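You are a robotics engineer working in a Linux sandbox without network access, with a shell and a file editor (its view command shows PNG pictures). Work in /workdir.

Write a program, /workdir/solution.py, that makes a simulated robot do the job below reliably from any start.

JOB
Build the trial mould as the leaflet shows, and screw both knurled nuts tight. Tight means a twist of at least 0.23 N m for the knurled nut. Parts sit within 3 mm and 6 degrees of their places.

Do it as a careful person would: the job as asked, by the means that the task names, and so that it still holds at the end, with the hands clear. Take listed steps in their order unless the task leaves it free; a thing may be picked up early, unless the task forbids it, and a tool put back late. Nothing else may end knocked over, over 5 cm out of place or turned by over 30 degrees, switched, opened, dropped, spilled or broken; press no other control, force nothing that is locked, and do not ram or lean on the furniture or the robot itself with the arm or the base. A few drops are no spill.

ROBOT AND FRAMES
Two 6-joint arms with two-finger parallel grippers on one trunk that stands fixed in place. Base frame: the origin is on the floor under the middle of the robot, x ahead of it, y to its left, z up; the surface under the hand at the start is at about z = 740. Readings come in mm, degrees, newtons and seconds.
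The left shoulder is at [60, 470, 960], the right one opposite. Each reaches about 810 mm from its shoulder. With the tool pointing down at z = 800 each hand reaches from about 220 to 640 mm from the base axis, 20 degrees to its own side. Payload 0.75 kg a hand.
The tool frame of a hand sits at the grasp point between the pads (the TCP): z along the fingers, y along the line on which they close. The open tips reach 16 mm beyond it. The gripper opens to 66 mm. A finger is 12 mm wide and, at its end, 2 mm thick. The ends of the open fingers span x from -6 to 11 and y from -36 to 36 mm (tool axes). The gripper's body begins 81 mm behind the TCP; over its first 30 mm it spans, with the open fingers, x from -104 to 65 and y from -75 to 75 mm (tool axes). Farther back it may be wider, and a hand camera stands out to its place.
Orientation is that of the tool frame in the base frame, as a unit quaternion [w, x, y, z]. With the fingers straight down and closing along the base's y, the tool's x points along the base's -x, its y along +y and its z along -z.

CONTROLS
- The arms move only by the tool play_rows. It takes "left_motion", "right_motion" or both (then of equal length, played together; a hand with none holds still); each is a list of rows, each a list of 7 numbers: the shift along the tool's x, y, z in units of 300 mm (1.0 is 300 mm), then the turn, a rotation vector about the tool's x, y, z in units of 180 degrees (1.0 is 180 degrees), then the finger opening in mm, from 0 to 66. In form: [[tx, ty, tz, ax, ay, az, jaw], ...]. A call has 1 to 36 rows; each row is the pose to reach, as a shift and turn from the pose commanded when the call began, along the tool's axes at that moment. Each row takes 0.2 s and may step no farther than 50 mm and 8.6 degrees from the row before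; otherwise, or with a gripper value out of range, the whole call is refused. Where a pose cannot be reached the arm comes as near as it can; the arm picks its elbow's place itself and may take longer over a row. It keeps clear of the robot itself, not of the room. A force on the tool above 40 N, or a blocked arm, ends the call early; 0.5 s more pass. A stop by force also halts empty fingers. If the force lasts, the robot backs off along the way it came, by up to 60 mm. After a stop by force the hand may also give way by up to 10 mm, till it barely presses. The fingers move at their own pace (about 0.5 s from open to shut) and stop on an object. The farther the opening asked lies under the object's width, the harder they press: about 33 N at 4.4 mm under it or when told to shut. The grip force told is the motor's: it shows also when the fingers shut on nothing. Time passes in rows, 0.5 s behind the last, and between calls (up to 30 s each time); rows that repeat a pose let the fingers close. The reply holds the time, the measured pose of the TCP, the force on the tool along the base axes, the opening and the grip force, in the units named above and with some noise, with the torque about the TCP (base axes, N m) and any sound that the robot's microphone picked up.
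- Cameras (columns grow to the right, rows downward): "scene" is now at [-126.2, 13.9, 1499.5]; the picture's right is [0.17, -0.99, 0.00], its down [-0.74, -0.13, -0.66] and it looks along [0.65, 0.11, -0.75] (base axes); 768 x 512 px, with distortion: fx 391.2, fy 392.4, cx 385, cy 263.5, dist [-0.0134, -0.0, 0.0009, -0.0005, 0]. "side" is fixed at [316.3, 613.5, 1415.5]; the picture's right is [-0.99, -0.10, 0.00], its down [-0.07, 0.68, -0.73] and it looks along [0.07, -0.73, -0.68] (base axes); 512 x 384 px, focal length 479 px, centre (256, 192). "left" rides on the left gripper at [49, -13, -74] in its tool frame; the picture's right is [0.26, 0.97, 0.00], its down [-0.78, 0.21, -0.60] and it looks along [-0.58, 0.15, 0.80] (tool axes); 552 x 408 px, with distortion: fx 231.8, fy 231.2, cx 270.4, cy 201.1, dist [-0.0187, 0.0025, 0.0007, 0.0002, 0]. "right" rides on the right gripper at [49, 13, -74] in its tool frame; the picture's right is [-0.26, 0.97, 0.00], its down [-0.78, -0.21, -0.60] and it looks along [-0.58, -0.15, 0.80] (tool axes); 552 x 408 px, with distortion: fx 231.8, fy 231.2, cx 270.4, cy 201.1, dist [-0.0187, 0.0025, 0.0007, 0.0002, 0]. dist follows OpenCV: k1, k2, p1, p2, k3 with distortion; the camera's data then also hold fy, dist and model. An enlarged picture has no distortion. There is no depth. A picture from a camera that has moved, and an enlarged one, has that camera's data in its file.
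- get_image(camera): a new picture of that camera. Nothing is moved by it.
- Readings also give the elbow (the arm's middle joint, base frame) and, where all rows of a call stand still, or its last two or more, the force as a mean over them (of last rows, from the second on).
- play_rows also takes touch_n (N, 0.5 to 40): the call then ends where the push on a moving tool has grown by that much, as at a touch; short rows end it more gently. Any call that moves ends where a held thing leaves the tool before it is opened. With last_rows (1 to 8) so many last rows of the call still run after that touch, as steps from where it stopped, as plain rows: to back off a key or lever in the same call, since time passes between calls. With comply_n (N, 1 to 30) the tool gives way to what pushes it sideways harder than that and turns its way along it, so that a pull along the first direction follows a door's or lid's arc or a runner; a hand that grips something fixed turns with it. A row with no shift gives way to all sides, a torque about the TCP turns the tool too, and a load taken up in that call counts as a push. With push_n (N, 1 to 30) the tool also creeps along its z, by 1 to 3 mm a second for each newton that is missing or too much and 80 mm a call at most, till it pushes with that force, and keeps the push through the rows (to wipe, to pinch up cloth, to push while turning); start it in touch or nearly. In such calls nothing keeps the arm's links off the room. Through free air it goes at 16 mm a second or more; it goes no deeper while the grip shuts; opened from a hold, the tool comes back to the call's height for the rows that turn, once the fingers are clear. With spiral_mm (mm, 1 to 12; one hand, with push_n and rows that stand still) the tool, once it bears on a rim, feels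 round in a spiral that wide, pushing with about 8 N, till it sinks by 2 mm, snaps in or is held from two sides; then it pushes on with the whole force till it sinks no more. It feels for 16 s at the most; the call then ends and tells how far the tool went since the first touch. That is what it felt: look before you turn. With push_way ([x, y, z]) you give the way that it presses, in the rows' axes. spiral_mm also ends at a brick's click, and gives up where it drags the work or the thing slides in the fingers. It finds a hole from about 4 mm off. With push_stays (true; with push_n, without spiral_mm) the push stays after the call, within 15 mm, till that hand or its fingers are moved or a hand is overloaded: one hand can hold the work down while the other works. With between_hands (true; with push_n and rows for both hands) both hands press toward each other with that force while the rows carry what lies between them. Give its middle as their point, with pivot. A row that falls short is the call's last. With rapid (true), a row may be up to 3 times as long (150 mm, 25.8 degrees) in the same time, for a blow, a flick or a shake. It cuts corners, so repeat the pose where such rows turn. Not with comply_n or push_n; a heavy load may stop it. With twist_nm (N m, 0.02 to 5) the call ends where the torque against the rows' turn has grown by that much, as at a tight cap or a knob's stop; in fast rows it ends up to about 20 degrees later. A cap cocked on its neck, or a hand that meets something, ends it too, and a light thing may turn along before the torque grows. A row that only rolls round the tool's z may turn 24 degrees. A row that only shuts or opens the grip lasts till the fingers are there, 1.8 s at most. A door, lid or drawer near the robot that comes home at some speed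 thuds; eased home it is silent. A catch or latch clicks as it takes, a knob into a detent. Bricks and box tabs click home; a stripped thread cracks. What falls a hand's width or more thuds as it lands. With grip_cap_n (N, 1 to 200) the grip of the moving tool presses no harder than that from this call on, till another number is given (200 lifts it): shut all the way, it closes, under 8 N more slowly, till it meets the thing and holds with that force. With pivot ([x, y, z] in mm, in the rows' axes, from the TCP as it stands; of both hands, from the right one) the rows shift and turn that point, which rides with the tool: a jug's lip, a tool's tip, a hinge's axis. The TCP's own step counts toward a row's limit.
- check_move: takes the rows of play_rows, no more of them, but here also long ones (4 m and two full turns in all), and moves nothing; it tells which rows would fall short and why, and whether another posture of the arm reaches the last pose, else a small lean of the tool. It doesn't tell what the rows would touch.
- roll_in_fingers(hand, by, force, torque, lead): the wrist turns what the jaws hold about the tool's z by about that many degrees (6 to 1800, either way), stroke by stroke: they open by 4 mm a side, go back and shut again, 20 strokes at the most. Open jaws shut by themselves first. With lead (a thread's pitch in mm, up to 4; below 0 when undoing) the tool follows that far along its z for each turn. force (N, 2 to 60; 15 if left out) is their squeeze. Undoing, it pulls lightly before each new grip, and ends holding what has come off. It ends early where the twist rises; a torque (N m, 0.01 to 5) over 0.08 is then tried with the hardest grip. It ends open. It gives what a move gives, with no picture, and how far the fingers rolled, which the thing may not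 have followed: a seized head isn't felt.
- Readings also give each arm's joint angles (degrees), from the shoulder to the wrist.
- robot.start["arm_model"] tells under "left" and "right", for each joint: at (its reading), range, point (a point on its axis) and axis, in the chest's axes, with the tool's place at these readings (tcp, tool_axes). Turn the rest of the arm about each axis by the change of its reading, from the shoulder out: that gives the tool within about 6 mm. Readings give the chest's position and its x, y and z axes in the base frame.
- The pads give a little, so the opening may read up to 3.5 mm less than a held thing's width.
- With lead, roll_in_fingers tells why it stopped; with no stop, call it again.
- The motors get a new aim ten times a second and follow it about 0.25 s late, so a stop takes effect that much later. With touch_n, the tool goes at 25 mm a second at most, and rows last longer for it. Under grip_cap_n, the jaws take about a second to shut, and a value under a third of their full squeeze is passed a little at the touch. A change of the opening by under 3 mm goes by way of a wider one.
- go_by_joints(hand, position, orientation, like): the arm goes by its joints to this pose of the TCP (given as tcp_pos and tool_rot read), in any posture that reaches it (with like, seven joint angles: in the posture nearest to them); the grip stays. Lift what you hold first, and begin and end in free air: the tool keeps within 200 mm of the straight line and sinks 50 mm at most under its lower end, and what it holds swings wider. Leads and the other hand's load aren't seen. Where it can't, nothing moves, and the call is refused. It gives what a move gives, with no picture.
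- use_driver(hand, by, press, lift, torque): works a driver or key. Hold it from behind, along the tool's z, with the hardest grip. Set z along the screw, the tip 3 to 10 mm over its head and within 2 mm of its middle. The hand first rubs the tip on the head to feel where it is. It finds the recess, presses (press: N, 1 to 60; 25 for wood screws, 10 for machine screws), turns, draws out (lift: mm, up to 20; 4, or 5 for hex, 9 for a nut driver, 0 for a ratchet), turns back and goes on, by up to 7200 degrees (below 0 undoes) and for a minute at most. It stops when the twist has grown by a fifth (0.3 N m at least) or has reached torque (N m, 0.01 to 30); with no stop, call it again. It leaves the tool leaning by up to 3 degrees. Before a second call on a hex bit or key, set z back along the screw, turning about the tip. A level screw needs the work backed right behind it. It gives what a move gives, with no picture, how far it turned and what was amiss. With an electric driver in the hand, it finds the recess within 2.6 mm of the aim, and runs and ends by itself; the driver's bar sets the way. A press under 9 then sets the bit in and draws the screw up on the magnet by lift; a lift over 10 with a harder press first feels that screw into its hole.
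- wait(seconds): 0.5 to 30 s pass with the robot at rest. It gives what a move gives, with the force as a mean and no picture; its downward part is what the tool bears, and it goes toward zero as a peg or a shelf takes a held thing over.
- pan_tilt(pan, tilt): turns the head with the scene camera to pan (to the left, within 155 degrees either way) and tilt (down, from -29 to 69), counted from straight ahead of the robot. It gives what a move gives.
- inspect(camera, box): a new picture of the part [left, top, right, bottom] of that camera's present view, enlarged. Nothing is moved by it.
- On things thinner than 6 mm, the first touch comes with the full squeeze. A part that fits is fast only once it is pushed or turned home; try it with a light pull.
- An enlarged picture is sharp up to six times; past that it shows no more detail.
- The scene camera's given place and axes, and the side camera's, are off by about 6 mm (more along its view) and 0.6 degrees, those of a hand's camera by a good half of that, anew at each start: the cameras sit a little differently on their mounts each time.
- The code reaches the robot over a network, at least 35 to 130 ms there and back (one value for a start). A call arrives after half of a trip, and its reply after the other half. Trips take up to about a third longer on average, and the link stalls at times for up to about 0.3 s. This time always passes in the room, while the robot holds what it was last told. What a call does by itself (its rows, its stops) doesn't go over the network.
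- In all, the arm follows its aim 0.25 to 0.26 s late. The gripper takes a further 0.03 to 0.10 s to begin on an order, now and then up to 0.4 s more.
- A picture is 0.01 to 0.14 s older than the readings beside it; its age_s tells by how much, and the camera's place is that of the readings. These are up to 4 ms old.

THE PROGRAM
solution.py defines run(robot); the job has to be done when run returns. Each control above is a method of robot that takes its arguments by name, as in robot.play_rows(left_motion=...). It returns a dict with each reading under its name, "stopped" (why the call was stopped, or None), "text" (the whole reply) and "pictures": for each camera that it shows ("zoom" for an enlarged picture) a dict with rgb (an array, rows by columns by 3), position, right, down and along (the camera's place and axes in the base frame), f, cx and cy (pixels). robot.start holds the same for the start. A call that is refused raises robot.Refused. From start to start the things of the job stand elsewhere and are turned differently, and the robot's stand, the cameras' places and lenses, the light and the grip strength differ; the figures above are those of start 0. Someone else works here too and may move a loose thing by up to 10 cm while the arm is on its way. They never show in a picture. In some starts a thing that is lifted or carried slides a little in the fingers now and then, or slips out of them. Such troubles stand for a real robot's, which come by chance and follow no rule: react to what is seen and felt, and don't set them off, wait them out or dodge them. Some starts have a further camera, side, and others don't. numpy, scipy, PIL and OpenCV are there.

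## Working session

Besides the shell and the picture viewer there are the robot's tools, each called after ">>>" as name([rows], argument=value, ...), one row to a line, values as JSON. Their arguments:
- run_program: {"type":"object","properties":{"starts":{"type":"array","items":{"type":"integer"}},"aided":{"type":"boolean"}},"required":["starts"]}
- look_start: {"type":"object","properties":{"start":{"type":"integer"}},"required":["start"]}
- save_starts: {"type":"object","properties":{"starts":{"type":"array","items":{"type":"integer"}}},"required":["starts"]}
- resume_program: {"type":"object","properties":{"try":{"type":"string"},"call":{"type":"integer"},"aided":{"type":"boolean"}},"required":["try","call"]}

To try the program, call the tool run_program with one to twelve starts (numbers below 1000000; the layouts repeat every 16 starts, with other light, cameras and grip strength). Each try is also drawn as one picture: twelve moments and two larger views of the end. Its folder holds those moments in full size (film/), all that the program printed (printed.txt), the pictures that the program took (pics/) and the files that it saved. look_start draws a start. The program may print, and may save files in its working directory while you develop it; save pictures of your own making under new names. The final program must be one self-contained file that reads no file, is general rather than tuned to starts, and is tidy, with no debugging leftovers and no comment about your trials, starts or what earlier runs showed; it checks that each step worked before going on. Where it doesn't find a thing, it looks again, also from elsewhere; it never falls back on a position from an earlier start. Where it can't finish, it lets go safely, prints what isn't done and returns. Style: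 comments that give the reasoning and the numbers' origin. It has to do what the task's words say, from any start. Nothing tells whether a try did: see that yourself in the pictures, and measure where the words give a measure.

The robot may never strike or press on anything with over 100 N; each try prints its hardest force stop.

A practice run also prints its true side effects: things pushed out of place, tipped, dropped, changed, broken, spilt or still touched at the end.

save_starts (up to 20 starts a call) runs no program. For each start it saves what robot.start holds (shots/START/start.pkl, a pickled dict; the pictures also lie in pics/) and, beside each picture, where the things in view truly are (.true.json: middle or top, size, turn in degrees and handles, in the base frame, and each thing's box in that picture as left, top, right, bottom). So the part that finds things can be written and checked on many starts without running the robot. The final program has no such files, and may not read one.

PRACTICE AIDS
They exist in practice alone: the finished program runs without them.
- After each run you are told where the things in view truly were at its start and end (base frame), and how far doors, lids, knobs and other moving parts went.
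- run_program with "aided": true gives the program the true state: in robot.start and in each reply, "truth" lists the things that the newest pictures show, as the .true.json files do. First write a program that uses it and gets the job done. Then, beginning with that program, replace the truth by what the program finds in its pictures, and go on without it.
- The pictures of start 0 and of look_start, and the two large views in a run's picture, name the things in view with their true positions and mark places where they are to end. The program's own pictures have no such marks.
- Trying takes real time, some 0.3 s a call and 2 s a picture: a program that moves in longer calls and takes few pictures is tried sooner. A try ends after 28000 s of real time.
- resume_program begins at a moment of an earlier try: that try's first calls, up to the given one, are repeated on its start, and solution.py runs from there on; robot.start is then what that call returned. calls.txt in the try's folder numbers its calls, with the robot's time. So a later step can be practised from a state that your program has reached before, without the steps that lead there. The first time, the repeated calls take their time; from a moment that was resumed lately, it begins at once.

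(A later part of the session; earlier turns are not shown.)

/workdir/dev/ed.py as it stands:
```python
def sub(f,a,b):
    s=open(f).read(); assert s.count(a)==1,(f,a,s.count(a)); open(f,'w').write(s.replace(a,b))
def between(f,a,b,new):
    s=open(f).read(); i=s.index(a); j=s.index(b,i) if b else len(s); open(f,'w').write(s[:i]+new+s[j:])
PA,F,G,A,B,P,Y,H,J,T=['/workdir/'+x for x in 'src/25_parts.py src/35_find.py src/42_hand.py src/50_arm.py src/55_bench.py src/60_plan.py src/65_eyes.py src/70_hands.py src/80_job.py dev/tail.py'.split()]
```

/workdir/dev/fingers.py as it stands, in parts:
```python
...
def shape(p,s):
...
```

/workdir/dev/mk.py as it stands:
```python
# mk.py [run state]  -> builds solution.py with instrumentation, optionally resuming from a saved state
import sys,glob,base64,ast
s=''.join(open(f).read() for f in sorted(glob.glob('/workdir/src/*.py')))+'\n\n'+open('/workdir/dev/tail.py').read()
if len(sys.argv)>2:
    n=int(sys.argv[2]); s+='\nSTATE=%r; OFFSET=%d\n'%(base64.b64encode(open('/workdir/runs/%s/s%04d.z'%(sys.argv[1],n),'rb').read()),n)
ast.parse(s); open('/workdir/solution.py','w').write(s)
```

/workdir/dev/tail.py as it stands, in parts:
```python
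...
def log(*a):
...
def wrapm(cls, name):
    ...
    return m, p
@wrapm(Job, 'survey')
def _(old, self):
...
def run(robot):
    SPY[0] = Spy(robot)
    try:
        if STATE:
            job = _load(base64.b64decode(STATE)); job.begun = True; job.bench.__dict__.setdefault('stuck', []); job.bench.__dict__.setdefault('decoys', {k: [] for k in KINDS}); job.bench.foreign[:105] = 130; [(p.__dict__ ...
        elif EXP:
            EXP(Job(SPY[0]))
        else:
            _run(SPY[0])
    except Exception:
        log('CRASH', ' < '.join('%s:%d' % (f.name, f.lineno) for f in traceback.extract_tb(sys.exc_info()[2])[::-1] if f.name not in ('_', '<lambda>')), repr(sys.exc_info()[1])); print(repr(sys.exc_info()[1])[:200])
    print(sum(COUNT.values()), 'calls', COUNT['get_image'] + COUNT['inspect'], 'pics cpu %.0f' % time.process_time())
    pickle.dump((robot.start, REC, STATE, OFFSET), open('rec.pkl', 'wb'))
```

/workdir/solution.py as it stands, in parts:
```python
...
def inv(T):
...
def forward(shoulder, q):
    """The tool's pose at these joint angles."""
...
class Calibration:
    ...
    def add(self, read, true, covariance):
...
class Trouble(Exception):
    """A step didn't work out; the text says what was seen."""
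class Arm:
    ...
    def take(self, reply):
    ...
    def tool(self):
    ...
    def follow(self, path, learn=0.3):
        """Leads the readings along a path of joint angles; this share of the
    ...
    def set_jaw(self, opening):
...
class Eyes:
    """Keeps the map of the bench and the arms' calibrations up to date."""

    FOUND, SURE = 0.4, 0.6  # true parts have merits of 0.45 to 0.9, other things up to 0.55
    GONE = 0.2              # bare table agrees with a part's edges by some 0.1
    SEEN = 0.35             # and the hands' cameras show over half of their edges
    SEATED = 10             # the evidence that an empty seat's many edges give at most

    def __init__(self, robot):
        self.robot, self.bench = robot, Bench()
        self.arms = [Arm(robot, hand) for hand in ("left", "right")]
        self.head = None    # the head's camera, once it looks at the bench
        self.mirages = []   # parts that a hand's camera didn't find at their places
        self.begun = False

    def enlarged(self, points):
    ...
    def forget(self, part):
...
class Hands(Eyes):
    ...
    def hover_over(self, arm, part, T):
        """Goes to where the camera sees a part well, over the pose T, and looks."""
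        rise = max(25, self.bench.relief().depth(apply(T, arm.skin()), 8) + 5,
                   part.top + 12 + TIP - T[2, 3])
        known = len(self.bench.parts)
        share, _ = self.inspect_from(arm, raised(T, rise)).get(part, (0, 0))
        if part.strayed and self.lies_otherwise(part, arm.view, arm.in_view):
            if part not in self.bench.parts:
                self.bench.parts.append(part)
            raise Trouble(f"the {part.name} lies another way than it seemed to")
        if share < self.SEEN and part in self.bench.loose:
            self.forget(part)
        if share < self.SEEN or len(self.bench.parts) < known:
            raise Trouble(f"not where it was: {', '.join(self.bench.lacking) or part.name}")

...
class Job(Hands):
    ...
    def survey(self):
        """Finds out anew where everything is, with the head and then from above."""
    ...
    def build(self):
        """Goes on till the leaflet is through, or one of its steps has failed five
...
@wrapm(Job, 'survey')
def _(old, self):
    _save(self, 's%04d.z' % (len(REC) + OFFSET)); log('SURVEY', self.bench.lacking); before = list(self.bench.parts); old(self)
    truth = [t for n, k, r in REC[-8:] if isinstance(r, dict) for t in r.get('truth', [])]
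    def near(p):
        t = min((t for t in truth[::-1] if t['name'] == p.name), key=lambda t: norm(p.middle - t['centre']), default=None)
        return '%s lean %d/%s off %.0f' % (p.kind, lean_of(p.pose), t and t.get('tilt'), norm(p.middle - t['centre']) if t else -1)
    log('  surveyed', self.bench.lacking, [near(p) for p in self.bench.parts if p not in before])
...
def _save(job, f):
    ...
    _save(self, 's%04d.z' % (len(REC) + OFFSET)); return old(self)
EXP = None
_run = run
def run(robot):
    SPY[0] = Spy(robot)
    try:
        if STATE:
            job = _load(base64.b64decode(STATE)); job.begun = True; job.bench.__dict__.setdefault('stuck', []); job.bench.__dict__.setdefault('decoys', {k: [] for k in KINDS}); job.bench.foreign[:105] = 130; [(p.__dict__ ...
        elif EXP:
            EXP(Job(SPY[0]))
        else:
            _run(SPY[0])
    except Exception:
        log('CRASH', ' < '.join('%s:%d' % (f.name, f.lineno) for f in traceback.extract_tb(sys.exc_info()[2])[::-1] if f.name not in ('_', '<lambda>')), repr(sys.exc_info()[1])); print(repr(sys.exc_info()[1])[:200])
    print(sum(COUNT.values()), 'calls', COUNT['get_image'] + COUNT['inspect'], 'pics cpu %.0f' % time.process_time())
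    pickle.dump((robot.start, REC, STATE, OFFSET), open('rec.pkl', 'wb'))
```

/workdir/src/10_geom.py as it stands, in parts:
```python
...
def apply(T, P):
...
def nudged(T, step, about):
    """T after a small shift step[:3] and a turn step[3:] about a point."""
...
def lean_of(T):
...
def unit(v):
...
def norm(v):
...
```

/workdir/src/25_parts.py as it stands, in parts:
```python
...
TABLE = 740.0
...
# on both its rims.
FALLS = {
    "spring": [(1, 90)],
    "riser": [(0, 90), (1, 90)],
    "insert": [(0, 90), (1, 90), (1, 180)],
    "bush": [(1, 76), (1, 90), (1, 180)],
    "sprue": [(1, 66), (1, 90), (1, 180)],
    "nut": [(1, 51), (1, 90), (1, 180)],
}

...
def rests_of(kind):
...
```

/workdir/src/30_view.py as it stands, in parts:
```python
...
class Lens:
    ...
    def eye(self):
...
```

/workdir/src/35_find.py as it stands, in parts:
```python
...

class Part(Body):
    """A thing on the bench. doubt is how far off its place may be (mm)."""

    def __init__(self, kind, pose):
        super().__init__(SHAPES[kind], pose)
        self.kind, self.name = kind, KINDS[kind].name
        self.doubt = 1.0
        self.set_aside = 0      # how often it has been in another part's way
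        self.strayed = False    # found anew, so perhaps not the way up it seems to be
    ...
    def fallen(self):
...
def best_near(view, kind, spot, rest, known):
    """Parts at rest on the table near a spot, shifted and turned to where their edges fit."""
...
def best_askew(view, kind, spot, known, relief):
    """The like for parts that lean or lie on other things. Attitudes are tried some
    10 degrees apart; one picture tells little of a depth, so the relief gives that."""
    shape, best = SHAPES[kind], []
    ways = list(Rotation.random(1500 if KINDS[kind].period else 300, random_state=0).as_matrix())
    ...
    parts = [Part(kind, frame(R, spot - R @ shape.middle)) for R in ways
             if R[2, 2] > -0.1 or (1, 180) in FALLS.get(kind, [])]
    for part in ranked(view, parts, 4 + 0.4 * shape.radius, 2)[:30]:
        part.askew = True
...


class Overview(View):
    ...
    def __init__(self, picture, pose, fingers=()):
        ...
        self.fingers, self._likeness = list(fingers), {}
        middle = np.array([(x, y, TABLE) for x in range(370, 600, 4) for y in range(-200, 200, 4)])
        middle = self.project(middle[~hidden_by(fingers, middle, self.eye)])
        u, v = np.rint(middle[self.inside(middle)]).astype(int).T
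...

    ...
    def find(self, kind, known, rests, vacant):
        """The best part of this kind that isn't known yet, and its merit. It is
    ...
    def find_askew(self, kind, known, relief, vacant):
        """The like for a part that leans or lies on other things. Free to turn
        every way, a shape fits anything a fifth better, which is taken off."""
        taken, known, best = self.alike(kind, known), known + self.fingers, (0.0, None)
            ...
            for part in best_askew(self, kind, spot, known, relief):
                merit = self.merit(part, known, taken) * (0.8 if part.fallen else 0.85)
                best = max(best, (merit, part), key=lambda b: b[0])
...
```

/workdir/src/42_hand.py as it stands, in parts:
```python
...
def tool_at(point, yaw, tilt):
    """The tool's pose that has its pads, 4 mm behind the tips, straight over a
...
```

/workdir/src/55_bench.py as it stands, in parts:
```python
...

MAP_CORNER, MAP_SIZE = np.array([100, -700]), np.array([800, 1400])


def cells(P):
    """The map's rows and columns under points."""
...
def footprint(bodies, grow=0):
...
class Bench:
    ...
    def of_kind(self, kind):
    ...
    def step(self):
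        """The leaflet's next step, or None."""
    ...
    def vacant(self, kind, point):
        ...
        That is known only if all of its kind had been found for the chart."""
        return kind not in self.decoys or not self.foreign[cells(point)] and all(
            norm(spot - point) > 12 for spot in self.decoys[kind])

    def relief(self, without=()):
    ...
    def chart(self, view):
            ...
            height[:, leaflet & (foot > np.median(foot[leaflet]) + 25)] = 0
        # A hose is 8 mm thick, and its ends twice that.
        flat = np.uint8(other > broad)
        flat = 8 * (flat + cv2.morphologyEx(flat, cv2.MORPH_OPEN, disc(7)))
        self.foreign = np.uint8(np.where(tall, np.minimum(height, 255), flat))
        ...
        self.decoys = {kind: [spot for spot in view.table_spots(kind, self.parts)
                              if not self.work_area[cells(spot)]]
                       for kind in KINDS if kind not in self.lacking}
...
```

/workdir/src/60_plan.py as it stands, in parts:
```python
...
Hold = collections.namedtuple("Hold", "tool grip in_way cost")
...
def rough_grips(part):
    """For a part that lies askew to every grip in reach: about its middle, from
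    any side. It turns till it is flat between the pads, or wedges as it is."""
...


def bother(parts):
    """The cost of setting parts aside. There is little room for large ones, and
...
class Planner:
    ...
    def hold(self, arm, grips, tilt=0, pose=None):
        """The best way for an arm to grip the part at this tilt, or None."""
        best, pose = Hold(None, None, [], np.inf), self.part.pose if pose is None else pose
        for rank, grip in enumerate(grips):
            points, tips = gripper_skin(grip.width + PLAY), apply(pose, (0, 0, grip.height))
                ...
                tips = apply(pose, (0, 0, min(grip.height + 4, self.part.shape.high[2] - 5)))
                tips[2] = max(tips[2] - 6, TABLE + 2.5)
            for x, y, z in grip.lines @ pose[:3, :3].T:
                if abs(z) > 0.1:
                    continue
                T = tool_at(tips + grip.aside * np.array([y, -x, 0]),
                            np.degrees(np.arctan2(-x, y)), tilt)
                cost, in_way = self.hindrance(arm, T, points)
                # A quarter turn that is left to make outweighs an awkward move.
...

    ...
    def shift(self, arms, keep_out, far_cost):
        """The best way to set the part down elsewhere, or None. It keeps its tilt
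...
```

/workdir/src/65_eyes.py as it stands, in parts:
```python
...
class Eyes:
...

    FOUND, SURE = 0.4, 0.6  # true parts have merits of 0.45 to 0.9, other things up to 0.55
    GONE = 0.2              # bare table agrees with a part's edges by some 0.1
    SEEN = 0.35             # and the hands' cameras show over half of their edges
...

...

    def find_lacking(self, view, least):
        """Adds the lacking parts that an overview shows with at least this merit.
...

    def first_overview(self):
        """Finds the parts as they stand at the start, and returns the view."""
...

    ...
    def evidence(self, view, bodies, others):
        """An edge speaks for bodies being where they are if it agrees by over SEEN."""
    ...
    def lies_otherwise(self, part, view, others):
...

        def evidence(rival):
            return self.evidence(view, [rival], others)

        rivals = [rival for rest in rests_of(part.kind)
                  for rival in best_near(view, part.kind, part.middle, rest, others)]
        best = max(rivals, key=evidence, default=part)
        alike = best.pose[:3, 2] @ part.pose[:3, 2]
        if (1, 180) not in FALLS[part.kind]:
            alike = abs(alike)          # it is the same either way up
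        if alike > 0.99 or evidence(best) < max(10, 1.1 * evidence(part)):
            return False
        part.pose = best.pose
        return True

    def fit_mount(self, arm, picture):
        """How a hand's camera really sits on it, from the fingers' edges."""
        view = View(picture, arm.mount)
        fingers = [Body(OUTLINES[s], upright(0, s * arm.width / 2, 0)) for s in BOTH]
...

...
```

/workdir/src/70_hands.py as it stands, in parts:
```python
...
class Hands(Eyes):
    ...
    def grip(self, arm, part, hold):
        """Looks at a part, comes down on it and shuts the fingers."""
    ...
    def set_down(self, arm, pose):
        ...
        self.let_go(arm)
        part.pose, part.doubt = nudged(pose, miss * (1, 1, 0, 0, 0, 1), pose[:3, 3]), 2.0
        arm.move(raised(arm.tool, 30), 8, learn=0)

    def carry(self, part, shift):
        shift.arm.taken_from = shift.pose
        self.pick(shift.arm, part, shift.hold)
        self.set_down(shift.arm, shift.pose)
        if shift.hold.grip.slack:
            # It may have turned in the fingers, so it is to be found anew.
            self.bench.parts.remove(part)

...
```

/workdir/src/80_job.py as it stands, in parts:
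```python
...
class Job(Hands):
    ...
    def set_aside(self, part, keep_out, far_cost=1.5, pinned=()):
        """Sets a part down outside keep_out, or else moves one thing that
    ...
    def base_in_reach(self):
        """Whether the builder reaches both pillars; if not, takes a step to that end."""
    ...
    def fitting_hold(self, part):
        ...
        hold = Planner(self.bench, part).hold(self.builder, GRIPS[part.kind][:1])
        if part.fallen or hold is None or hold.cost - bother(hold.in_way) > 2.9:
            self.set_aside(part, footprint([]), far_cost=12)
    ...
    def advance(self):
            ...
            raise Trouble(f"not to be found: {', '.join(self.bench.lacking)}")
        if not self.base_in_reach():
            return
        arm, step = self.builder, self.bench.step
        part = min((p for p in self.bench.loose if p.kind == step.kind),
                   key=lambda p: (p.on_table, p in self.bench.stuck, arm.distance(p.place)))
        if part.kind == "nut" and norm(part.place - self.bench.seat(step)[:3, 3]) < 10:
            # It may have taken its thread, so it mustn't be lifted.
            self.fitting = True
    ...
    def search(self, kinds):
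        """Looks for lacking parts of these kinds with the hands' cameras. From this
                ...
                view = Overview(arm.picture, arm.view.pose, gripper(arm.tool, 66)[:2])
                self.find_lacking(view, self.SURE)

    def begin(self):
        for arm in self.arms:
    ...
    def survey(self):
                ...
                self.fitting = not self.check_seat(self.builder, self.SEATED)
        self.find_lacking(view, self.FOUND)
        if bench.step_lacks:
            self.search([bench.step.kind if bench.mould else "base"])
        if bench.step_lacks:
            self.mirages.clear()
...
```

```bash
cd /workdir; python - <<'E'
import sys; sys.path.insert(0,'dev')
from ed import *
sub(F,'''        middle = np.array([(x, y, TABLE) for x in range(370, 600, 4) for y in range(-200, 200, 4)])
''','''        # A hand's camera sees less of the table, so it has to make do with any of it.
        near, wide = (320, 400) if fingers else (370, 200)
        middle = np.array([(x, y, TABLE) for x in range(near, 600, 4)
                           for y in range(-wide, wide, 4)])
''')
sub(B,'''        return kind not in self.decoys or not self.foreign[cells(point)] and all(
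            norm(spot - point) > 12 for spot in self.decoys[kind])''','''        return kind not in self.decoys or self.foreign[cells(point)] <= HOSE and all(
            norm((spot - point)[:2]) > 12 for spot in self.decoys[kind])''')
sub(B,'''        # A hose is 8 mm thick, and its ends twice that.
        flat = np.uint8(other > broad)
        flat = 8 * (flat''','''        # A hose's ends are twice as thick as the rest of it.
        flat = np.uint8(other > broad)
        flat = HOSE * (flat''')
sub(B,'''np.array([800, 1400])
''','''np.array([800, 1400])
HOSE = 8                    # mm thick
''')
sub(B,'''                              if not self.work_area[cells(spot)]]''','''                              if self.foreign[cells(spot)] or not self.work_area[cells(spot)]]''')
between(Y,'    def find_lacking(','    def first_overview(','''    def find_lacking(self, view, least, least_askew=None):
        """Adds the lacking parts that an overview shows with at least this merit,
        or askew with that one. Till the work has begun, none can have fallen."""
        bench = self.bench

        def best(kind, known):
            rests = rests_of(kind) if self.begun else [np.eye(4)]
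            merit, part = view.find(kind, known, rests, bench.vacant)
            if self.begun and least_askew and merit < self.SURE and kind != "base":
                other = view.find_askew(kind, known, bench.relief(), bench.vacant)
                if other[0] > max(merit, least_askew):
                    return other[1]
            return part if merit > least else None

        for kind in bench.lacking:
            passed = []
            while (part := best(kind, bench.parts + passed)) and len(passed) < 4:
                if all(m.kind != kind or norm(m.middle - part.middle) > 4 for m in self.mirages):
                    part.doubt = 3.0 if part.askew else 2.0
                    part.strayed = self.begun and kind != "base"
                    bench.parts.append(part)
                    break
                passed.append(part)
        bench.mould = bench.mould or bench.of_kind("base")

''')
sub(Y,'''    GONE = 0.2 ''','''    LIKELY = 0.52           # and askew, other things have up to 0.5
    GONE = 0.2 ''')
between(Y,'        def evidence(rival):','    def fit_mount(','''        def evidence(rival):
            return self.evidence(view, [rival], others) * (ASKEW if rival.askew else 1)

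        rivals = [rival for rest in rests_of(part.kind)
                  for rival in best_near(view, part.kind, part.middle, rest, others)]
        rivals += best_askew(view, part.kind, part.middle, others, self.bench.relief([part]))
        best = max(rivals, key=evidence, default=part)
        alike = best.pose[:3, 2] @ part.pose[:3, 2]
        if (1, 180) not in FALLS[part.kind]:
            alike = abs(alike)          # it is the same either way up
        if (alike > 0.99 and norm(best.middle - part.middle) < 3
                or evidence(best) < max(10, 1.1 * evidence(part))):
            return False
        part.pose, part.askew = best.pose, best.askew
        return True

''')
sub(PA,'''FALLS = {
    "spring": [(1, 90)],''','''FALLS = collections.defaultdict(list, {
    "spring": [(1, 90)],''')
sub(PA,'''    "nut": [(1, 51), (1, 90), (1, 180)],
}''','''    "nut": [(1, 51), (1, 90), (1, 180)],
})''')
sub(PA,"FALLS.get(kind, [])","FALLS[kind]")
sub(F,"FALLS.get(kind, [])","FALLS[kind]")
sub(F,'''        """The like for a part that leans or lies on other things. Free to turn
        every way, a shape fits anything a fifth better, which is taken off."""''','''        """The like for a part that leans or lies on other things."""''')
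sub(F,"* (0.8 if part.fallen else 0.85)","* ASKEW * (0.95 if part.fallen else 1)")
sub(F,'''class Part(Body):''','''ASKEW = 0.85                # free to turn every way, a shape fits anything that much too well


class Part(Body):''')
# planner
sub(P,'''        best, pose = Hold(None, None, [], np.inf), self.part.pose if pose is None else pose
''','''        askew = pose is None and self.part.askew
        best, pose = Hold(None, None, [], np.inf), self.part.pose if pose is None else pose
        bottom = apply(pose, self.part.shape.corners)[:, 2].min()
''')
sub(P,"tips[2] = max(tips[2] - 6, TABLE + 2.5)","tips[2] = max(tips[2] - 6, bottom + 2.5)")
sub(P,'''                if abs(z) > 0.1:
                    continue
                T = tool_at(tips + grip.aside * np.array([y, -x, 0]),
                            np.degrees(np.arctan2(-x, y)), tilt)
''','''                # The tool leans with a part that is askew, by as much as the play allows.
                if abs(z) > (0.45 if askew else 0.1):
                    continue
                across = unit((y, -x, 0))
                T = tool_at(tips + grip.aside * across, np.degrees(np.arctan2(-x, y)), tilt)
                T = nudged(T, np.r_[0, 0, 0, askew * np.arcsin(z) * across], tips)
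''')
sub(P,'''    """For a part that lies askew to every grip in reach: about its middle, from''','''    """For a part that lies slantwise to every grip in reach: about its middle, from''')
sub(H,'''        part.pose, part.doubt = nudged(pose, miss * (1, 1, 0, 0, 0, 1), pose[:3, 3]), 2.0
''','''        part.pose = nudged(pose, miss * (1, 1, 0, 0, 0, 1), pose[:3, 3])
        part.doubt, part.askew = 2.0, False
''')
sub(H,'''        shift.arm.taken_from = shift.pose
''','''        shift.arm.taken_from, unsure = shift.pose, shift.hold.grip.slack or part.askew
''')
sub(H,"        if shift.hold.grip.slack:\n","        if unsure:\n")
sub(J,'''        if part.fallen or hold is None or hold.cost - bother(hold.in_way) > 2.9:''','''        if part.fallen or part.askew or hold is None or hold.cost - bother(hold.in_way) > 2.9:''')
sub(J,'''        if not self.base_in_reach():
            return
''','''        if not self.base_in_reach():
            return
        # What is askew may lie on the mould, or on a part that is needed sooner.
        if askew := [p for p in self.bench.loose if p.askew and p not in self.bench.stuck]:
            self.set_aside(max(askew, key=lambda p: p.top), footprint([]), far_cost=12)
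            return
''')
sub(J,"                self.find_lacking(view, self.SURE)\n\n","                self.find_lacking(view, self.SURE, self.LIKELY)\n\n")
sub(J,'''        self.find_lacking(view, self.FOUND)
        if bench.step_lacks:
            self.search([bench.step.kind if bench.mould else "base"])
''','''        self.find_lacking(view, self.FOUND, self.LIKELY)
        if bench.step_lacks:
            self.search([bench.step.kind if bench.mould else "base"])
        if bench.step_lacks:
            self.find_lacking(view, self.FOUND, self.FOUND)
''')
sub(T,"p.__dict__.setdefault('strayed', False),","p.__dict__.setdefault('strayed', False), p.__dict__.setdefault('askew', False),")
sub(T,"@wrapm(Job, 'survey')",'''@wrapm(Overview, 'find_askew')
def _(old, self, kind, *a, **k):
    m, p = old(self, kind, *a, **k); log('  find askew', kind, '%.2f' % m, p and p.middle, p and round(lean_of(p.pose))); return m, p
@wrapm(Job, 'survey')''')
E
python dev/lint.py; cat dev/lg.sh; W=170 dev/lg.sh 037_start111 180 230 | grep -v follow | head -20; ls runs/037_start111/s0*.z
```

```text
unused ['_', '__len__', 'run']
[] 2459
#!/bin/bash
# lg.sh RUN [from [to]] : the log without sags; lg.sh RUN -s : only the main lines
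f=/workdir/runs/$1/log.txt
if [ "$2" = -s ]; then grep -v "^.... *follow\|^.... *jaw\|^.... *look" $f | cut -c1-${W:-170}; else
awk -v a=${2:-0} -v b=${3:-99999} '$1>=a && $1<=b' $f | sed 's/ sag \[[^]]*\]//; s/ *follow / /; s/  */ /g; s/\[ /[/g' | cut -c1-${W:-170}; fi
 180 look l innov [-0.1 -0. -0.3 0.1 0.1 -0. ] grip [-0. -0.1 -0.2 -0. 0. 0. ] held 0.77/52 BA79/151 ri89/110 co91/50 EJ75/227 SP83/88
 181 l 4 to [551. 261. 808.] miss [0.2 -0.4 -0.1 -0. 0. 0.2] F [-0.1 -1.2 2.2] w 13.7
 182 l 4 to [551. 261. 800.] miss [0.1 -0.1 1. -0. 0. -0. ] F [1. -1.6 1.2] w 13.7
 183 l 3 to [551. 261. 796.] miss [-0.1 0. 3.3 -0. 0. -0. ] F [-5. 1.8 7.6] w 13.7
 183 sunk spring from [0.4 -0.1 20.4] short 0.0 [0.7 -0.6 -0.7 -0. -0.2 0.4]
 184 l 1 to [551. 261. 797.] miss [0. 0. 1.1 0.1 0.1 -0.2] F [-6.7 1.8 0.4] w 13.7
 185 jaw 23.7 -> 23.6 0.0 moved [0.5 -0.5 0.2 -0.1 -0.1 0.2]
 186 l 5 to [553. 261. 833.] miss [1.4 0.2 1.5 0. -0.4 -0.3] F [1.6 0.5 -2.9] w 23.6
 187 look l innov [0.1 -0.1 0.2 -0. -0.1 -0. ] grip BA79/202 ri88/102 bu79/34 co92/50 EJ73/220 SP80/78
 187 on pins 33 [0.2 0.1 1. 0.3 -0.1 0. ]
 187 PICK left riser tilt 0 at [351.6 128.2 775.5]
 188 l 11 to [358. 118. 804.] miss [1.9 -3.5 1.8 -0.2 -0.3 0. ] F [1. -0.2 2.4] w 65.6
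 189 look l innov [-0.3 -0. 0.3 -0.1 0. 0. ] grip ca83/235 ri77/238 ri90/21 ri85/34 bl79/106 bu82/64 sp67/88
 190 l 6 to [356. 120. 794.] miss [-0.5 -1.9 1.2 -0.3 -0.2 0.1] F [0.3 -0.2 1.7] w 65.6
 191 l 6 to [357. 123. 793.] miss [1. 1.3 -0.3 0.2 0.1 -0.1] F [0.9 0.3 1.9] w 65.6
 192 l 5 to [358. 123. 776.] miss [0.5 -0.4 -0.5 0.1 0.1 -0. ] F [-0.7 -0.2 2. ] w 65.6
 193 jaw 44 -> 56.2 33.4 moved [0. 0.2 -0.6 0. 0. 0. ]
 194 l 5 to [358. 122. 801.] miss [0.9 -1.4 1.2 -0.4 -0.4 0. ] F [-0.4 -1.4 -7.4] w 56.2
 194 FIT left riser
 195 play_rows {} STOP stopped in row 14 (left hand): the held thing left the tool; the commanded pose is now the measured one | left joints allow a turn about the tool's
runs/037_start111/s0008.z
runs/037_start111/s0026.z
runs/037_start111/s0028.z
runs/037_start111/s0031.z
runs/037_start111/s0046.z
runs/037_start111/s0073.z
runs/037_start111/s0086.z
runs/037_start111/s0111.z
runs/037_start111/s0130.z
runs/037_start111/s0150.z
runs/037_start111/s0165.z
runs/037_start111/s0187.z
runs/037_start111/s0195.z
runs/037_start111/s0210.z
runs/037_start111/s0245.z
runs/037_start111/s0271.z
runs/037_start111/s0297.z
runs/037_start111/s0323.z
runs/037_start111/s0349.z
runs/037_start111/s0375.z
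```

```bash
cd /workdir; python - <<'E'
import sys; sys.path.insert(0,'dev')
from ed import *
sub(T,"[a.take(a.reply) for a in job.arms]; job.build()","[a.take(a.reply) for a in job.arms]; any(a.held for a in job.arms) and job.survey(); job.build()")
sub(T,"def _(old, self):\n    _save(self, 's%04d.z' % (len(REC) + OFFSET)); return old(self)","def _(old, self):\n    if len(self.bench.mould) > STOP_AT: raise KeyError('stop')\n    _save(self, 's%04d.z' % (len(REC) + OFFSET)); return old(self)")
sub(T,"EXP = None\n","EXP = None; STOP_AT = 99\n")
E
python dev/mk.py 037_start111 195; echo "STOP_AT=5" >> solution.py
```

```text
(no output)
```

>>> resume_program(try="037_start111", call=195, aided=true)

```text
start 111: the program ran to its end; ended at 645 s after 118 calls; force stops 0; side effects: none; picture: runs/042_start111/film.png
truly, at the start (base frame, mm): mould base plate middle [561.0, 146.0, 796.0], turned -89.0 degrees; ejector plate middle [374.0, 222.0, 770.0], turned 5.0 degrees; core plate middle [452.0, 356.0, 749.0], turned 3.0 degrees; cavity plate middle [580.0, 315.0, 750.0], turned -88.0 degrees; riser block middle [460.0, 209.0, 756.0], turned 169.0 degrees; return spring middle [328.0, -150.0, 750.0], turned -75.0 degrees; copper insert middle [355.0, 318.0, 750.0], turned -85.0 degrees; guide bush middle [627.0, -138.0, 753.0], turned 52.0 degrees; riser block middle [377.0, 146.0, 756.0], turned -1.0 degrees; return spring middle [500.0, -25.0, 750.0], turned 46.0 degrees; copper insert middle [561.0, -160.0, 750.0], turned -111.0 degrees; guide bush middle [370.0, -24.0, 753.0], turned -4.0 degrees; sprue bush middle [320.0, -24.0, 755.0], turned 109.0 degrees; locating ring middle [445.0, -53.0, 745.0], turned -6.0 degrees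; knurled nut middle [556.0, -36.0, 748.0], turned 119.0 degrees; knurled nut middle [544.0, -108.0, 748.0], turned 92.0 degrees
truly, at the end (base frame, mm): mould base plate middle [535.0, 265.0, 796.0], turned -84.0 degrees; ejector plate middle [535.0, 266.0, 786.0], turned -83.0 degrees; core plate middle [418.0, 332.0, 749.0], turned -89.0 degrees; cavity plate middle [379.0, 43.0, 750.0], turned 150.0 degrees; riser block middle [529.0, 315.0, 772.0], turned 96.0 degrees; return spring middle [551.0, 267.0, 778.0], turned -58.0 degrees; copper insert middle [355.0, 318.0, 750.0], turned -85.0 degrees; guide bush middle [627.0, -138.0, 753.0], turned 52.0 degrees; riser block middle [540.0, 216.0, 772.0], turned 96.0 degrees; return spring middle [518.0, 264.0, 778.0], turned 83.0 degrees; copper insert middle [561.0, -160.0, 750.0], turned -111.0 degrees; guide bush middle [370.0, -24.0, 753.0], turned -4.0 degrees; sprue bush middle [320.0, -24.0, 755.0], turned 109.0 degrees; locating ring middle [445.0, -53.0, 745.0], turned -6.0 degrees; knurled nut middle [556.0, -36.0, 748.0], turned 119.0 degrees; knurled nut middle [544.0, -108.0, 748.0], turned 92.0 degrees
KeyError('stop')
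118 calls 32 pics cpu 129
```

```bash
cd /workdir; r=$(ls runs | tail -1); W=150 dev/lg.sh $r -s | head -40
```

```text
 195 SURVEY []
 201   find riser 0.14 [ 595.2 -272.6  740. ] 0
 204   on pins -40 [ 0.7 -1.2 16.2  0.3  0.7  1.2]
 207   on pins -36 [ 1.1  1.8 -0.6 -0.7 -0.4 -0.5]
 210   on pins -43 [ 0.6 -0.2 15.3  0.8  0.7 -1.2]
 210   find riser 0.14 [ 595.2 -272.6  740. ] 0
 210   find askew riser 0.50 [492.9 210.6 780.3] 18
 210   surveyed ['riser'] []
 210 SURVEY ['riser']
 213   find riser 0.15 [ 595.3 -272.5  740. ] 0
 216   on pins -44 [ 0.7 -1.5 11.4  0.1  0.5  0.4]
 219   on pins -26 [ 1.4  1.5 -1.4 -1.  -0.1 -0.7]
 222   on pins -38 [-2.1 -0.7  2.6  1.1 -1.5 -0.8]
 222   find riser 0.15 [ 595.3 -272.5  740. ] 0
 222   find askew riser 0.50 [492.3 210.4 781. ] 18
 222   surveyed ['riser'] []
 222 PICK left riser tilt 0 at [455.4 206.3 775.5]
 229 FIT left riser
 248   sunk riser from [ 0.2  0.1 98.9] short 0.0 [-0.4  0.4  0.8 -0.6  0.2  0.2]
 252   on pins 115 [ 0.1  0.5 -0.5  0.7 -0.7  0.2]
 252 SURVEY ['riser']
 255   find riser 0.15 [ 595.2 -272.7  740. ] 0
 255   find riser 0.15 [ 595.2 -272.7  740. ] 0
 255   find askew riser 0.46 [495.4 210.7 771.3] 1
 257   find riser 0.17 [ 589.5 -161.   753. ] 90
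 257   find askew riser 0.41 [482.4 205.4 766. ] 44
 260   find riser 0.03 [280.5 -43.8 753. ] 90
 260   find askew riser 0.52 [494.9 209.9 771.8] 1
 260   surveyed [] ['riser lean 1/0 off 8']
 260 CARRY riser to [440. 180.] lean 1>0
 260 PICK left riser tilt 1 at [497.1 210.9 791.3]
 263   attitude riser False 0>0
 278 SURVEY ['riser']
 281   find riser 0.85 [439.7 180.8 740. ] 0
 281   surveyed [] ['riser lean 0/0 off 8']
 281 PICK left riser tilt 0 at [442.2 180.8 775.5]
 283   attitude riser False 0>0
 288 FIT left riser
 299   STIR 5 at 94.9 moved [-1.   0.9 -5.2 -0.   0.2 -0.7]
 309   sunk riser from [ 0.8  0.1 98.6] short 0.0 [ 0.5 -0.5  1.1  0.   0.3 -0.7]
```

```bash
cd /workdir; python - <<'E'
import sys; sys.path.insert(0,'dev')
from ed import *
sub(J,'''        if bench.step_lacks:
            self.find_lacking(view, self.FOUND, self.FOUND)
''','''        self.find_lacking(view, self.FOUND, self.FOUND)
''')
sub(H,'''        if share < self.SEEN and part in self.bench.loose:
            self.forget(part)
        if share < self.SEEN or len(self.bench.parts) < known:''','''        seen = share >= (self.SEEN_ASKEW if part.askew else self.SEEN)
        if not seen and part in self.bench.loose:
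            self.forget(part)
        if not seen or len(self.bench.parts) < known:''')
sub(Y,'''    SEEN = 0.35             # and the hands' cameras show over half of their edges
''','''    SEEN = 0.35             # and the hands' cameras show over half of their edges
    SEEN_ASKEW = 0.48       # askew, a shape can be turned till it borrows that many
''')
E
cat > dev/x_stress.py <<'E'

# dev only: lets go of parts on their way to the mould
_rng = np.random.default_rng(); _done = set()
@wrapm(Hands, 'fit')
def _(old, self, arm, step):
    if step in _done or step.kind not in DROPS or _rng.random() > CHANCE:
        return old(self, arm, step)
    _done.add(step); follow = arm.follow
    def cut(path, *a, **k):
        del arm.follow
        P = np.array([forward(arm.shoulder, q)[:3, 3] for q in path]); d = norm((P - P[-1])[:, :2])
        n = max(1, int((d > _rng.uniform(0, 110)).sum()))
        follow(path[:n]); arm.set_jaw(arm.width + 12)
        log('DROP', step.kind, 'at', apply(inv(self.bench.mould[0].pose), arm.tool[:3, 3]))
        raise Trouble('dropped ' + step.kind)
    arm.follow = cut
    return old(self, arm, step)
E
python dev/mk.py; cat dev/x_stress.py >> solution.py; echo "CHANCE=0.55; DROPS='spring riser insert bush sprue ring nut ejector'.split()" >> solution.py
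```

```text
(no output)
```

>>> run_program(starts=[120,121,122], aided=true)

```text
start 120: the program ran to its end; ended at 1626 s after 880 calls; force stops 0; side effects: none; picture: runs/043_start120/film.png
truly, at the start (base frame, mm): mould base plate middle [490.0, -44.0, 796.0], turned -88.0 degrees; ejector plate middle [313.0, 177.0, 770.0], turned -130.0 degrees; core plate middle [420.0, 145.0, 749.0], turned -92.0 degrees; cavity plate middle [533.0, 156.0, 750.0], turned -81.0 degrees; riser block middle [283.0, 45.0, 756.0], turned 70.0 degrees; return spring middle [489.0, -205.0, 750.0], turned -72.0 degrees; copper insert middle [318.0, -74.0, 750.0], turned 163.0 degrees; guide bush middle [565.0, -55.0, 753.0], turned 83.0 degrees; riser block middle [391.0, -260.0, 756.0], turned -115.0 degrees; return spring middle [380.0, -111.0, 750.0], turned -158.0 degrees; copper insert middle [399.0, 32.0, 750.0], turned -38.0 degrees; guide bush middle [507.0, -255.0, 753.0], turned -109.0 degrees; sprue bush middle [287.0, -18.0, 755.0], turned 121.0 degrees; locating ring middle [296.0, -291.0, 745.0], turned 62.0 degrees; knurled nut middle [561.0, -244.0, 748.0], turned -41.0 degrees; knurled nut middle [434.0, -175.0, 748.0], turned -55.0 degrees
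truly, at the end (base frame, mm): mould base plate middle [446.0, -183.0, 796.0], turned -103.0 degrees; ejector plate middle [446.0, -183.0, 786.0], turned -103.0 degrees; core plate middle [447.0, -183.0, 797.0], turned -103.0 degrees; cavity plate middle [447.0, -183.0, 816.0], turned -103.0 degrees; riser block middle [435.0, -232.0, 772.0], turned 78.0 degrees; return spring middle [431.0, -179.0, 778.0], turned 35.0 degrees; copper insert middle [452.0, -162.0, 806.0], turned -103.0 degrees; guide bush middle [435.0, -232.0, 823.0], turned -171.0 degrees; riser block middle [457.0, -135.0, 772.0], turned -103.0 degrees; return spring middle [462.0, -187.0, 778.0], turned -120.0 degrees; copper insert middle [443.0, -203.0, 806.0], turned -103.0 degrees; guide bush middle [457.0, -135.0, 823.0], turned 17.0 degrees; sprue bush middle [447.0, -184.0, 825.0], turned 178.0 degrees; locating ring middle [447.0, -184.0, 831.0], turned 107.0 degrees; knurled nut middle [435.0, -232.0, 844.0], turned -66.0 degrees; knurled nut middle [457.0, -135.0, 844.0], turned -53.0 degrees
Looking again: dropped spring.
Looking again: the return spring lies another way than it seemed to.
Looking again: dropped riser.
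Looking again: dropped insert.
Looking again: dropped ring.
The mould is built, its nuts tight.
880 calls 137 pics cpu 160

start 121: the program ran to its end; ended at 1291 s after 675 calls; force stops 0; side effects: tm insert1 on the floor; picture: runs/043_start121/film.png
truly, at the start (base frame, mm): mould base plate middle [573.0, -5.0, 796.0], turned -97.0 degrees; ejector plate middle [365.0, 240.0, 770.0], turned 39.0 degrees; core plate middle [474.0, 216.0, 749.0], turned -95.0 degrees; cavity plate middle [570.0, 213.0, 750.0], turned -96.0 degrees; riser block middle [386.0, 151.0, 756.0], turned 96.0 degrees; return spring middle [436.0, -205.0, 750.0], turned 44.0 degrees; copper insert middle [353.0, -262.0, 750.0], turned 26.0 degrees; guide bush middle [479.0, -76.0, 753.0], turned -147.0 degrees; riser block middle [362.0, 17.0, 756.0], turned 99.0 degrees; return spring middle [318.0, -53.0, 750.0], turned 60.0 degrees; copper insert middle [464.0, 96.0, 750.0], turned -172.0 degrees; guide bush middle [389.0, -142.0, 753.0], turned -20.0 degrees; sprue bush middle [306.0, 96.0, 755.0], turned 64.0 degrees; locating ring middle [541.0, -158.0, 745.0], turned 51.0 degrees; knurled nut middle [558.0, -248.0, 748.0], turned -169.0 degrees; knurled nut middle [404.0, 93.0, 748.0], turned 34.0 degrees
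truly, at the end (base frame, mm): mould base plate middle [471.0, -182.0, 796.0], turned -102.0 degrees; ejector plate middle [471.0, -182.0, 786.0], turned -103.0 degrees; core plate middle [471.0, -181.0, 797.0], turned -102.0 degrees; cavity plate middle [570.0, 213.0, 750.0], turned -96.0 degrees; riser block middle [461.0, -230.0, 772.0], turned -102.0 degrees; return spring middle [455.0, -178.0, 778.0], turned 79.0 degrees; copper insert middle [476.0, -160.0, 806.0], turned 78.0 degrees; guide bush middle [345.0, -105.0, 753.0], turned -177.0 degrees; riser block middle [482.0, -133.0, 772.0], turned 78.0 degrees; return spring middle [487.0, -185.0, 778.0], turned 78.0 degrees; copper insert middle [738.0, -470.0, 10.0], turned -106.0 degrees; guide bush middle [366.0, -164.0, 752.0], turned -1.0 degrees; sprue bush middle [306.0, 96.0, 755.0], turned 64.0 degrees; locating ring middle [334.0, -154.0, 745.0], turned 109.0 degrees; knurled nut middle [558.0, -248.0, 748.0], turned -169.0 degrees; knurled nut middle [404.0, 93.0, 748.0], turned 34.0 degrees
Looking again: dropped ejector.
Looking again: dropped riser.
Looking again: dropped riser.
Looking again: dropped insert.
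Looking again: dropped insert.
Looking again: not to be found: insert.
Looking again: not to be found: insert.
Looking again: not to be found: insert.
Looking again: not to be found: insert.
Not fitted: copper insert, cavity plate, guide bush, guide bush, sprue bush, locating ring, knurled nut, knurl
675 calls 166 pics cpu 218

start 122: the program ran to its end; ended at 1838 s after 911 calls; force stops 0; side effects: none; picture: runs/043_start122/film.png
truly, at the start (base frame, mm): mould base plate middle [500.0, -11.0, 796.0], turned -89.0 degrees; ejector plate middle [322.0, 188.0, 770.0], turned 4.0 degrees; core plate middle [413.0, 165.0, 749.0], turned -93.0 degrees; cavity plate middle [551.0, 167.0, 750.0], turned -92.0 degrees; riser block middle [330.0, 106.0, 756.0], turned 155.0 degrees; return spring middle [415.0, -116.0, 750.0], turned 60.0 degrees; copper insert middle [537.0, -161.0, 750.0], turned 138.0 degrees; guide bush middle [274.0, -107.0, 753.0], turned -140.0 degrees; riser block middle [302.0, 38.0, 756.0], turned 76.0 degrees; return spring middle [321.0, -7.0, 750.0], turned -34.0 degrees; copper insert middle [330.0, -160.0, 750.0], turned -11.0 degrees; guide bush middle [652.0, -278.0, 753.0], turned -62.0 degrees; sprue bush middle [407.0, 42.0, 755.0], turned -26.0 degrees; locating ring middle [299.0, -235.0, 745.0], turned 147.0 degrees; knurled nut middle [470.0, -318.0, 748.0], turned 53.0 degrees; knurled nut middle [374.0, -293.0, 748.0], turned 97.0 degrees
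truly, at the end (base frame, mm): mould base plate middle [452.0, -154.0, 796.0], turned -108.0 degrees; ejector plate middle [452.0, -154.0, 786.0], turned -109.0 degrees; core plate middle [452.0, -154.0, 797.0], turned -108.0 degrees; cavity plate middle [452.0, -154.0, 816.0], turned -108.0 degrees; riser block middle [436.0, -201.0, 772.0], turned 72.0 degrees; return spring middle [437.0, -149.0, 778.0], turned 29.0 degrees; copper insert middle [445.0, -174.0, 806.0], turned -108.0 degrees; guide bush middle [468.0, -106.0, 823.0], turned -63.0 degrees; riser block middle [469.0, -106.0, 772.0], turned 72.0 degrees; return spring middle [468.0, -159.0, 778.0], turned -33.0 degrees; copper insert middle [458.0, -134.0, 806.0], turned 72.0 degrees; guide bush middle [436.0, -201.0, 823.0], turned 93.0 degrees; sprue bush middle [452.0, -154.0, 825.0], turned -171.0 degrees; locating ring middle [451.0, -154.0, 831.0], turned 163.0 degrees; knurled nut middle [468.0, -106.0, 844.0], turned 79.0 degrees; knurled nut middle [592.0, -336.0, 748.0], turned -31.0 degrees
Looking again: the right arm stopped in row 6 (right hand): the arm was blocked; the commanded pose is now the
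Looking again: dropped ejector.
Looking again: dropped spring.
Looking again: dropped riser.
Looking again: dropped insert.
Looking again: dropped insert.
Looking again: dropped bush.
Looking again: dropped sprue.
Looking again: dropped nut.
Looking again: the knurled nut lies another way than it seemed to.
Looking again: not where it was: nut.
Looking again: the knurled nut lies another way than it seemed to.
Looking again: not where it was: nut.
Looking again: the knurled nut lies another way than it seemed to.
Not fitted: knurled nut.
911 calls 172 pics cpu 475
```

```bash
cd /workdir; W=150 dev/lg.sh 043_start122 -s | grep -n "blocked" -B4 -A3 | head -30; echo; W=150 dev/lg.sh 043_start122 -s | awk '/DROP nut/{f=1} f' | grep -v "on pins" | head -70; echo;  W=150 dev/lg.sh 043_start121 -s | grep -A6 "DROP insert" | grep -v "on pins"
```

```text
1-   8 CARRY insert to [ 580. -290.] lean 0>0
2-   8 PICK right insert tilt 12 at [ 542.2 -157.3  767.9]
3-  24 TOW base 23 steps to [ 484.7 -185.8] 88
4:  56 play_rows {} STOP stopped in row 6 (right hand): the arm was blocked; the commanded pose is now the measured one | right joints allow a turn abou
5:  56 PRINT Looking again: the right arm stopped in row 6 (right hand): the arm was blocked; the commanded pose is now the measured one.
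6-  56 SURVEY []
7-  62   surveyed [] []
8-  62 CARRY ejector to [330. -70.] lean 0>0

 770 DROP nut at [-10.5 -16.2 150.2]
 770 PRINT Looking again: dropped nut.
 770 SURVEY []
 774   find nut 0.67 [ 592.4 -329.2  740. ] 0
 774   surveyed [] ['nut lean 0/173 off 5']
 774 PICK right nut tilt 0 at [ 478.3 -313.8  764.5]
 781 FIT right nut
 794   sunk nut from [ 0.1  1.4 18.7] short 8.0 [ 0.4  0.8  7.5  4.3 -1.2 -0.3]
 867 play_rows {'twist_nm': 0.15} STOP stopped in row 24 (right hand): the torque grew by the amount asked; the commanded pose is now the measured one
 883   TIGHTEN 0.35 idle 0.09 roll 42 24 30 31 28 32 35 32 34 34 37 36 40 39 44 45 48
 886 CARRY nut to [ 540. -300.] lean 0>0
 886 PICK right nut tilt 12 at [ 589.9 -326.6  764.9]
 890   attitude nut True 0>180
 890 PRINT Looking again: the knurled nut lies another way than it seemed to.
 890 SURVEY []
 893   surveyed [] []
 893 CARRY nut to [ 383.6 -284.7] lean 180>89
 893 PICK right nut tilt 50 at [ 593.5 -326.   759.6]
 895   attitude nut False 180>180
 895 PRINT Looking again: not where it was: nut.
 895 SURVEY ['nut']
 898   find nut 0.67 [ 592.4 -329.2  740. ] 0
 898   surveyed [] ['nut lean 0/180 off 7']
 898 CARRY nut to [ 550. -300.] lean 0>0
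 898 PICK right nut tilt 12 at [ 590.7 -324.5  764.9]
 900   attitude nut True 0>180
 900 PRINT Looking again: the knurled nut lies another way than it seemed to.
 900 SURVEY []
 903   surveyed [] []
 903 CARRY nut to [ 383.6 -284.7] lean 180>89
 903 PICK right nut tilt 50 at [ 593.5 -326.   759.6]
 905   attitude nut False 180>180
 905 PRINT Looking again: not where it was: nut.
 905 SURVEY ['nut']
 908   find nut 0.67 [ 592.4 -329.2  740. ] 0
 908   surveyed [] ['nut lean 0/180 off 7']
 908 CARRY nut to [ 550. -300.] lean 0>0
 908 PICK right nut tilt 12 at [ 590.7 -324.5  764.9]
 910   attitude nut True 0>180
 910 PRINT Looking again: the knurled nut lies another way than it seemed to.
 911 PRINT Not fitted: knurled nut.
 911 PRINT 911 calls 172 pics cpu 475

 478 DROP insert at [-80.3  79.8 115.9]
 478 PRINT Looking again: dropped insert.
 478 SURVEY []
 482   find insert 0.78 [ 367.4 -239.5  740. ] 0
 482   surveyed [] ['insert lean 0/0 off 8']
 482 PICK right insert tilt 0 at [ 369.5 -238.1  769.5]
 484   attitude insert False 0>0
--
 529 DROP insert at [ 52.4  55.5 136.5]
 529 PRINT Looking again: dropped insert.
 529 SURVEY []
 533   find insert 0.00 None None
```

```bash
cd /workdir; W=170 dev/lg.sh 043_start122 44 58;  W=170 dev/lg.sh 043_start122 886 896; cat dev/sheet.py; python dev/sheet.py 043_start122 55 890 895 2>&1 | tail -3; ls runs/043_start122/v00[45]*
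```

```text
 44 r 4 to [468. -181. 778.] miss [0.8 -1.6 -0.9 -0.1 0.2 -0.1] F [1.9 11.6 -5.4] w 9.7
 45 r 1 to [469. -184. 778.] miss [1.3 -4.4 -0.7 -0.3 0.2 -0.7] F [3.5 7.1 -10.3] w 9.7
 46 r 1 to [469. -184. 778.] miss [1.5 -4.7 -0.6 -0.3 0.2 -0.8] F [-0.5 2.5 -6.8] w 9.7
 47 r 1 to [469. -184. 778.] miss [0.1 0.1 -0.2 0.1 -0. 0. ] F [1.3 0.4 -0.1] w 9.7
 48 jaw 30 -> 29.8 0.0 moved [-0.3 -0.9 0.3 -0.4 0.1 -0.2]
 49 look r innov [0.1 0. -0.4 0.2 0. 0. ] grip BA63/578 nu63/109
 50 r 2 to [473. -182. 784.] miss [1.9 1.6 4.2 0.1 -0.2 -0.2] F [3.7 4.2 -3.1] w 29.8
 51 jaw -2.1999999999999993 -> 9.5 30.2 moved [0.2 -1.4 0.1 -0. 0. 0.1]
 52 r 4 to [467. -186. 784.] miss [3.7 8.9 4.4 1. -1. 0.9] F [11.3 9.3 -0.8] w 9.7
 53 r 5 to [461. -193. 784.] miss [-7.2 17.2 4.6 1. -0.6 1.7] F [6.3 14.7 0.2] w 9.7
 54 r 7 to [463. -210. 784.] miss [-9.8 15.5 4.5 0.4 0. 1.8] F [-2.2 13.1 -0.2] w 9.6
 55 r 6 to [464. -210. 783.] miss [-11.2 22.7 3.5 0.7 -0.4 2.9] F [-14.2 13.4 14.8] w 9.6
 56 play_rows {} STOP stopped in row 6 (right hand): the arm was blocked; the commanded pose is now the measured one | right joints allow a turn about the tool's z of: [1
 56 r 6 to [465. -210. 783.] miss [-10.2 22.7 3. 0.9 -0.5 2.6] F [-1.3 -1.1 1.7] w 9.6
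 56 PRINT Looking again: the right arm stopped in row 6 (right hand): the arm was blocked; the commanded pose is now the measured one.
 56 SURVEY []
 57 jaw 19.6 -> 19.6 0.0 moved [-0.2 -0.8 -0.1 -0.2 0.1 -0.1]
 58 r 6 to [437. -168. 900.] miss [-27.9 44.5 11.5 2. -1.5 6.2] F [-0.5 -0.2 -3.6] w 19.6
 886 look r innov [0. -0.3 0.1 -0.1 0.3 0. ] grip BA79/286 bl87/46 EJ0/0 RI78/18 RI78/44 CO74/152 CA77/271 BU30/85 BU84/88 SP74/120 RI78/162
 886 on pins 40 [-0. 0.2 0.4 0.2 0.2 -0. ]
 886 CARRY nut to [540. -300.] lean 0>0
 886 PICK right nut tilt 12 at [589.9 -326.6 764.9]
 887 r 1 to [467. -103. 892.] miss [0.6 0.3 -2.4 0. 0. 0.4] F [0.3 0.7 -2.3] w 37.2
 889 r 11 to [582. -329. 790.] miss [-0.1 -1.1 -1.2 0. -0.2 -0.3] F [0.3 -1. 2.5] w 37.2
 890 look r innov [-2. 0.5 0.3 -0.1 0.1 -0.3] grip BA63/18 nu42/102
 890 attitude nut True 0>180
 890 PRINT Looking again: the knurled nut lies another way than it seemed to.
 890 SURVEY []
 891 r 18 to [252. -522. 1063.] miss [-0.8 1.6 2.2 -0.5 -1.7 -0.5] F [3.6 0. 2.3] w 37.2
 893 surveyed [] []
 893 CARRY nut to [383.6 -284.7] lean 180>89
 893 PICK right nut tilt 50 at [593.5 -326. 759.6]
 894 r 15 to [584. -325. 854.] miss [-3. -1.3 -5.4 0.3 0.4 -0. ] F [-0.9 -0.9 1.8] w 37.2
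 895 look r innov [0.8 -0.3 -0.2 0.1 -0.1 0.2] grip 
 895 attitude nut False 180>180
 895 PRINT Looking again: not where it was: nut.
 895 SURVEY ['nut']
 896 r 15 to [248. -523. 1066.] miss [-4.1 0.5 4.8 -0.4 -1.2 0.2] F [3.8 1.2 2. ] w 37.2
# sheet.py RUN n1 n2 ... -> /tmp/sheet.png
import sys,glob,cv2,numpy as np
run=sys.argv[1]; ims=[]
for n in sys.argv[2:]:
    f=glob.glob('/workdir/runs/%s/pics/%03d_*.png'%(run,int(n)))[0]
    im=cv2.imread(f); im=cv2.resize(im,(552,408)); cv2.putText(im,f.split('/')[-1],(5,20),0,.7,(0,255,255),2); ims.append(im)
while len(ims)%3: ims.append(ims[0]*0)
cv2.imwrite('/tmp/sheet.png',np.vstack([np.hstack(ims[i:i+3]) for i in range(0,len(ims),3)]))
    f=glob.glob('/workdir/runs/%s/pics/%03d_*.png'%(run,int(n)))[0]
      ~~~~~~~~~~~~~~~~~~~~~~~~~~~~~~~~~~~~~~~~~~~~~~~~~~~~~~~~~~^^^
IndexError: list index out of range
runs/043_start122/v0049.jpg
```

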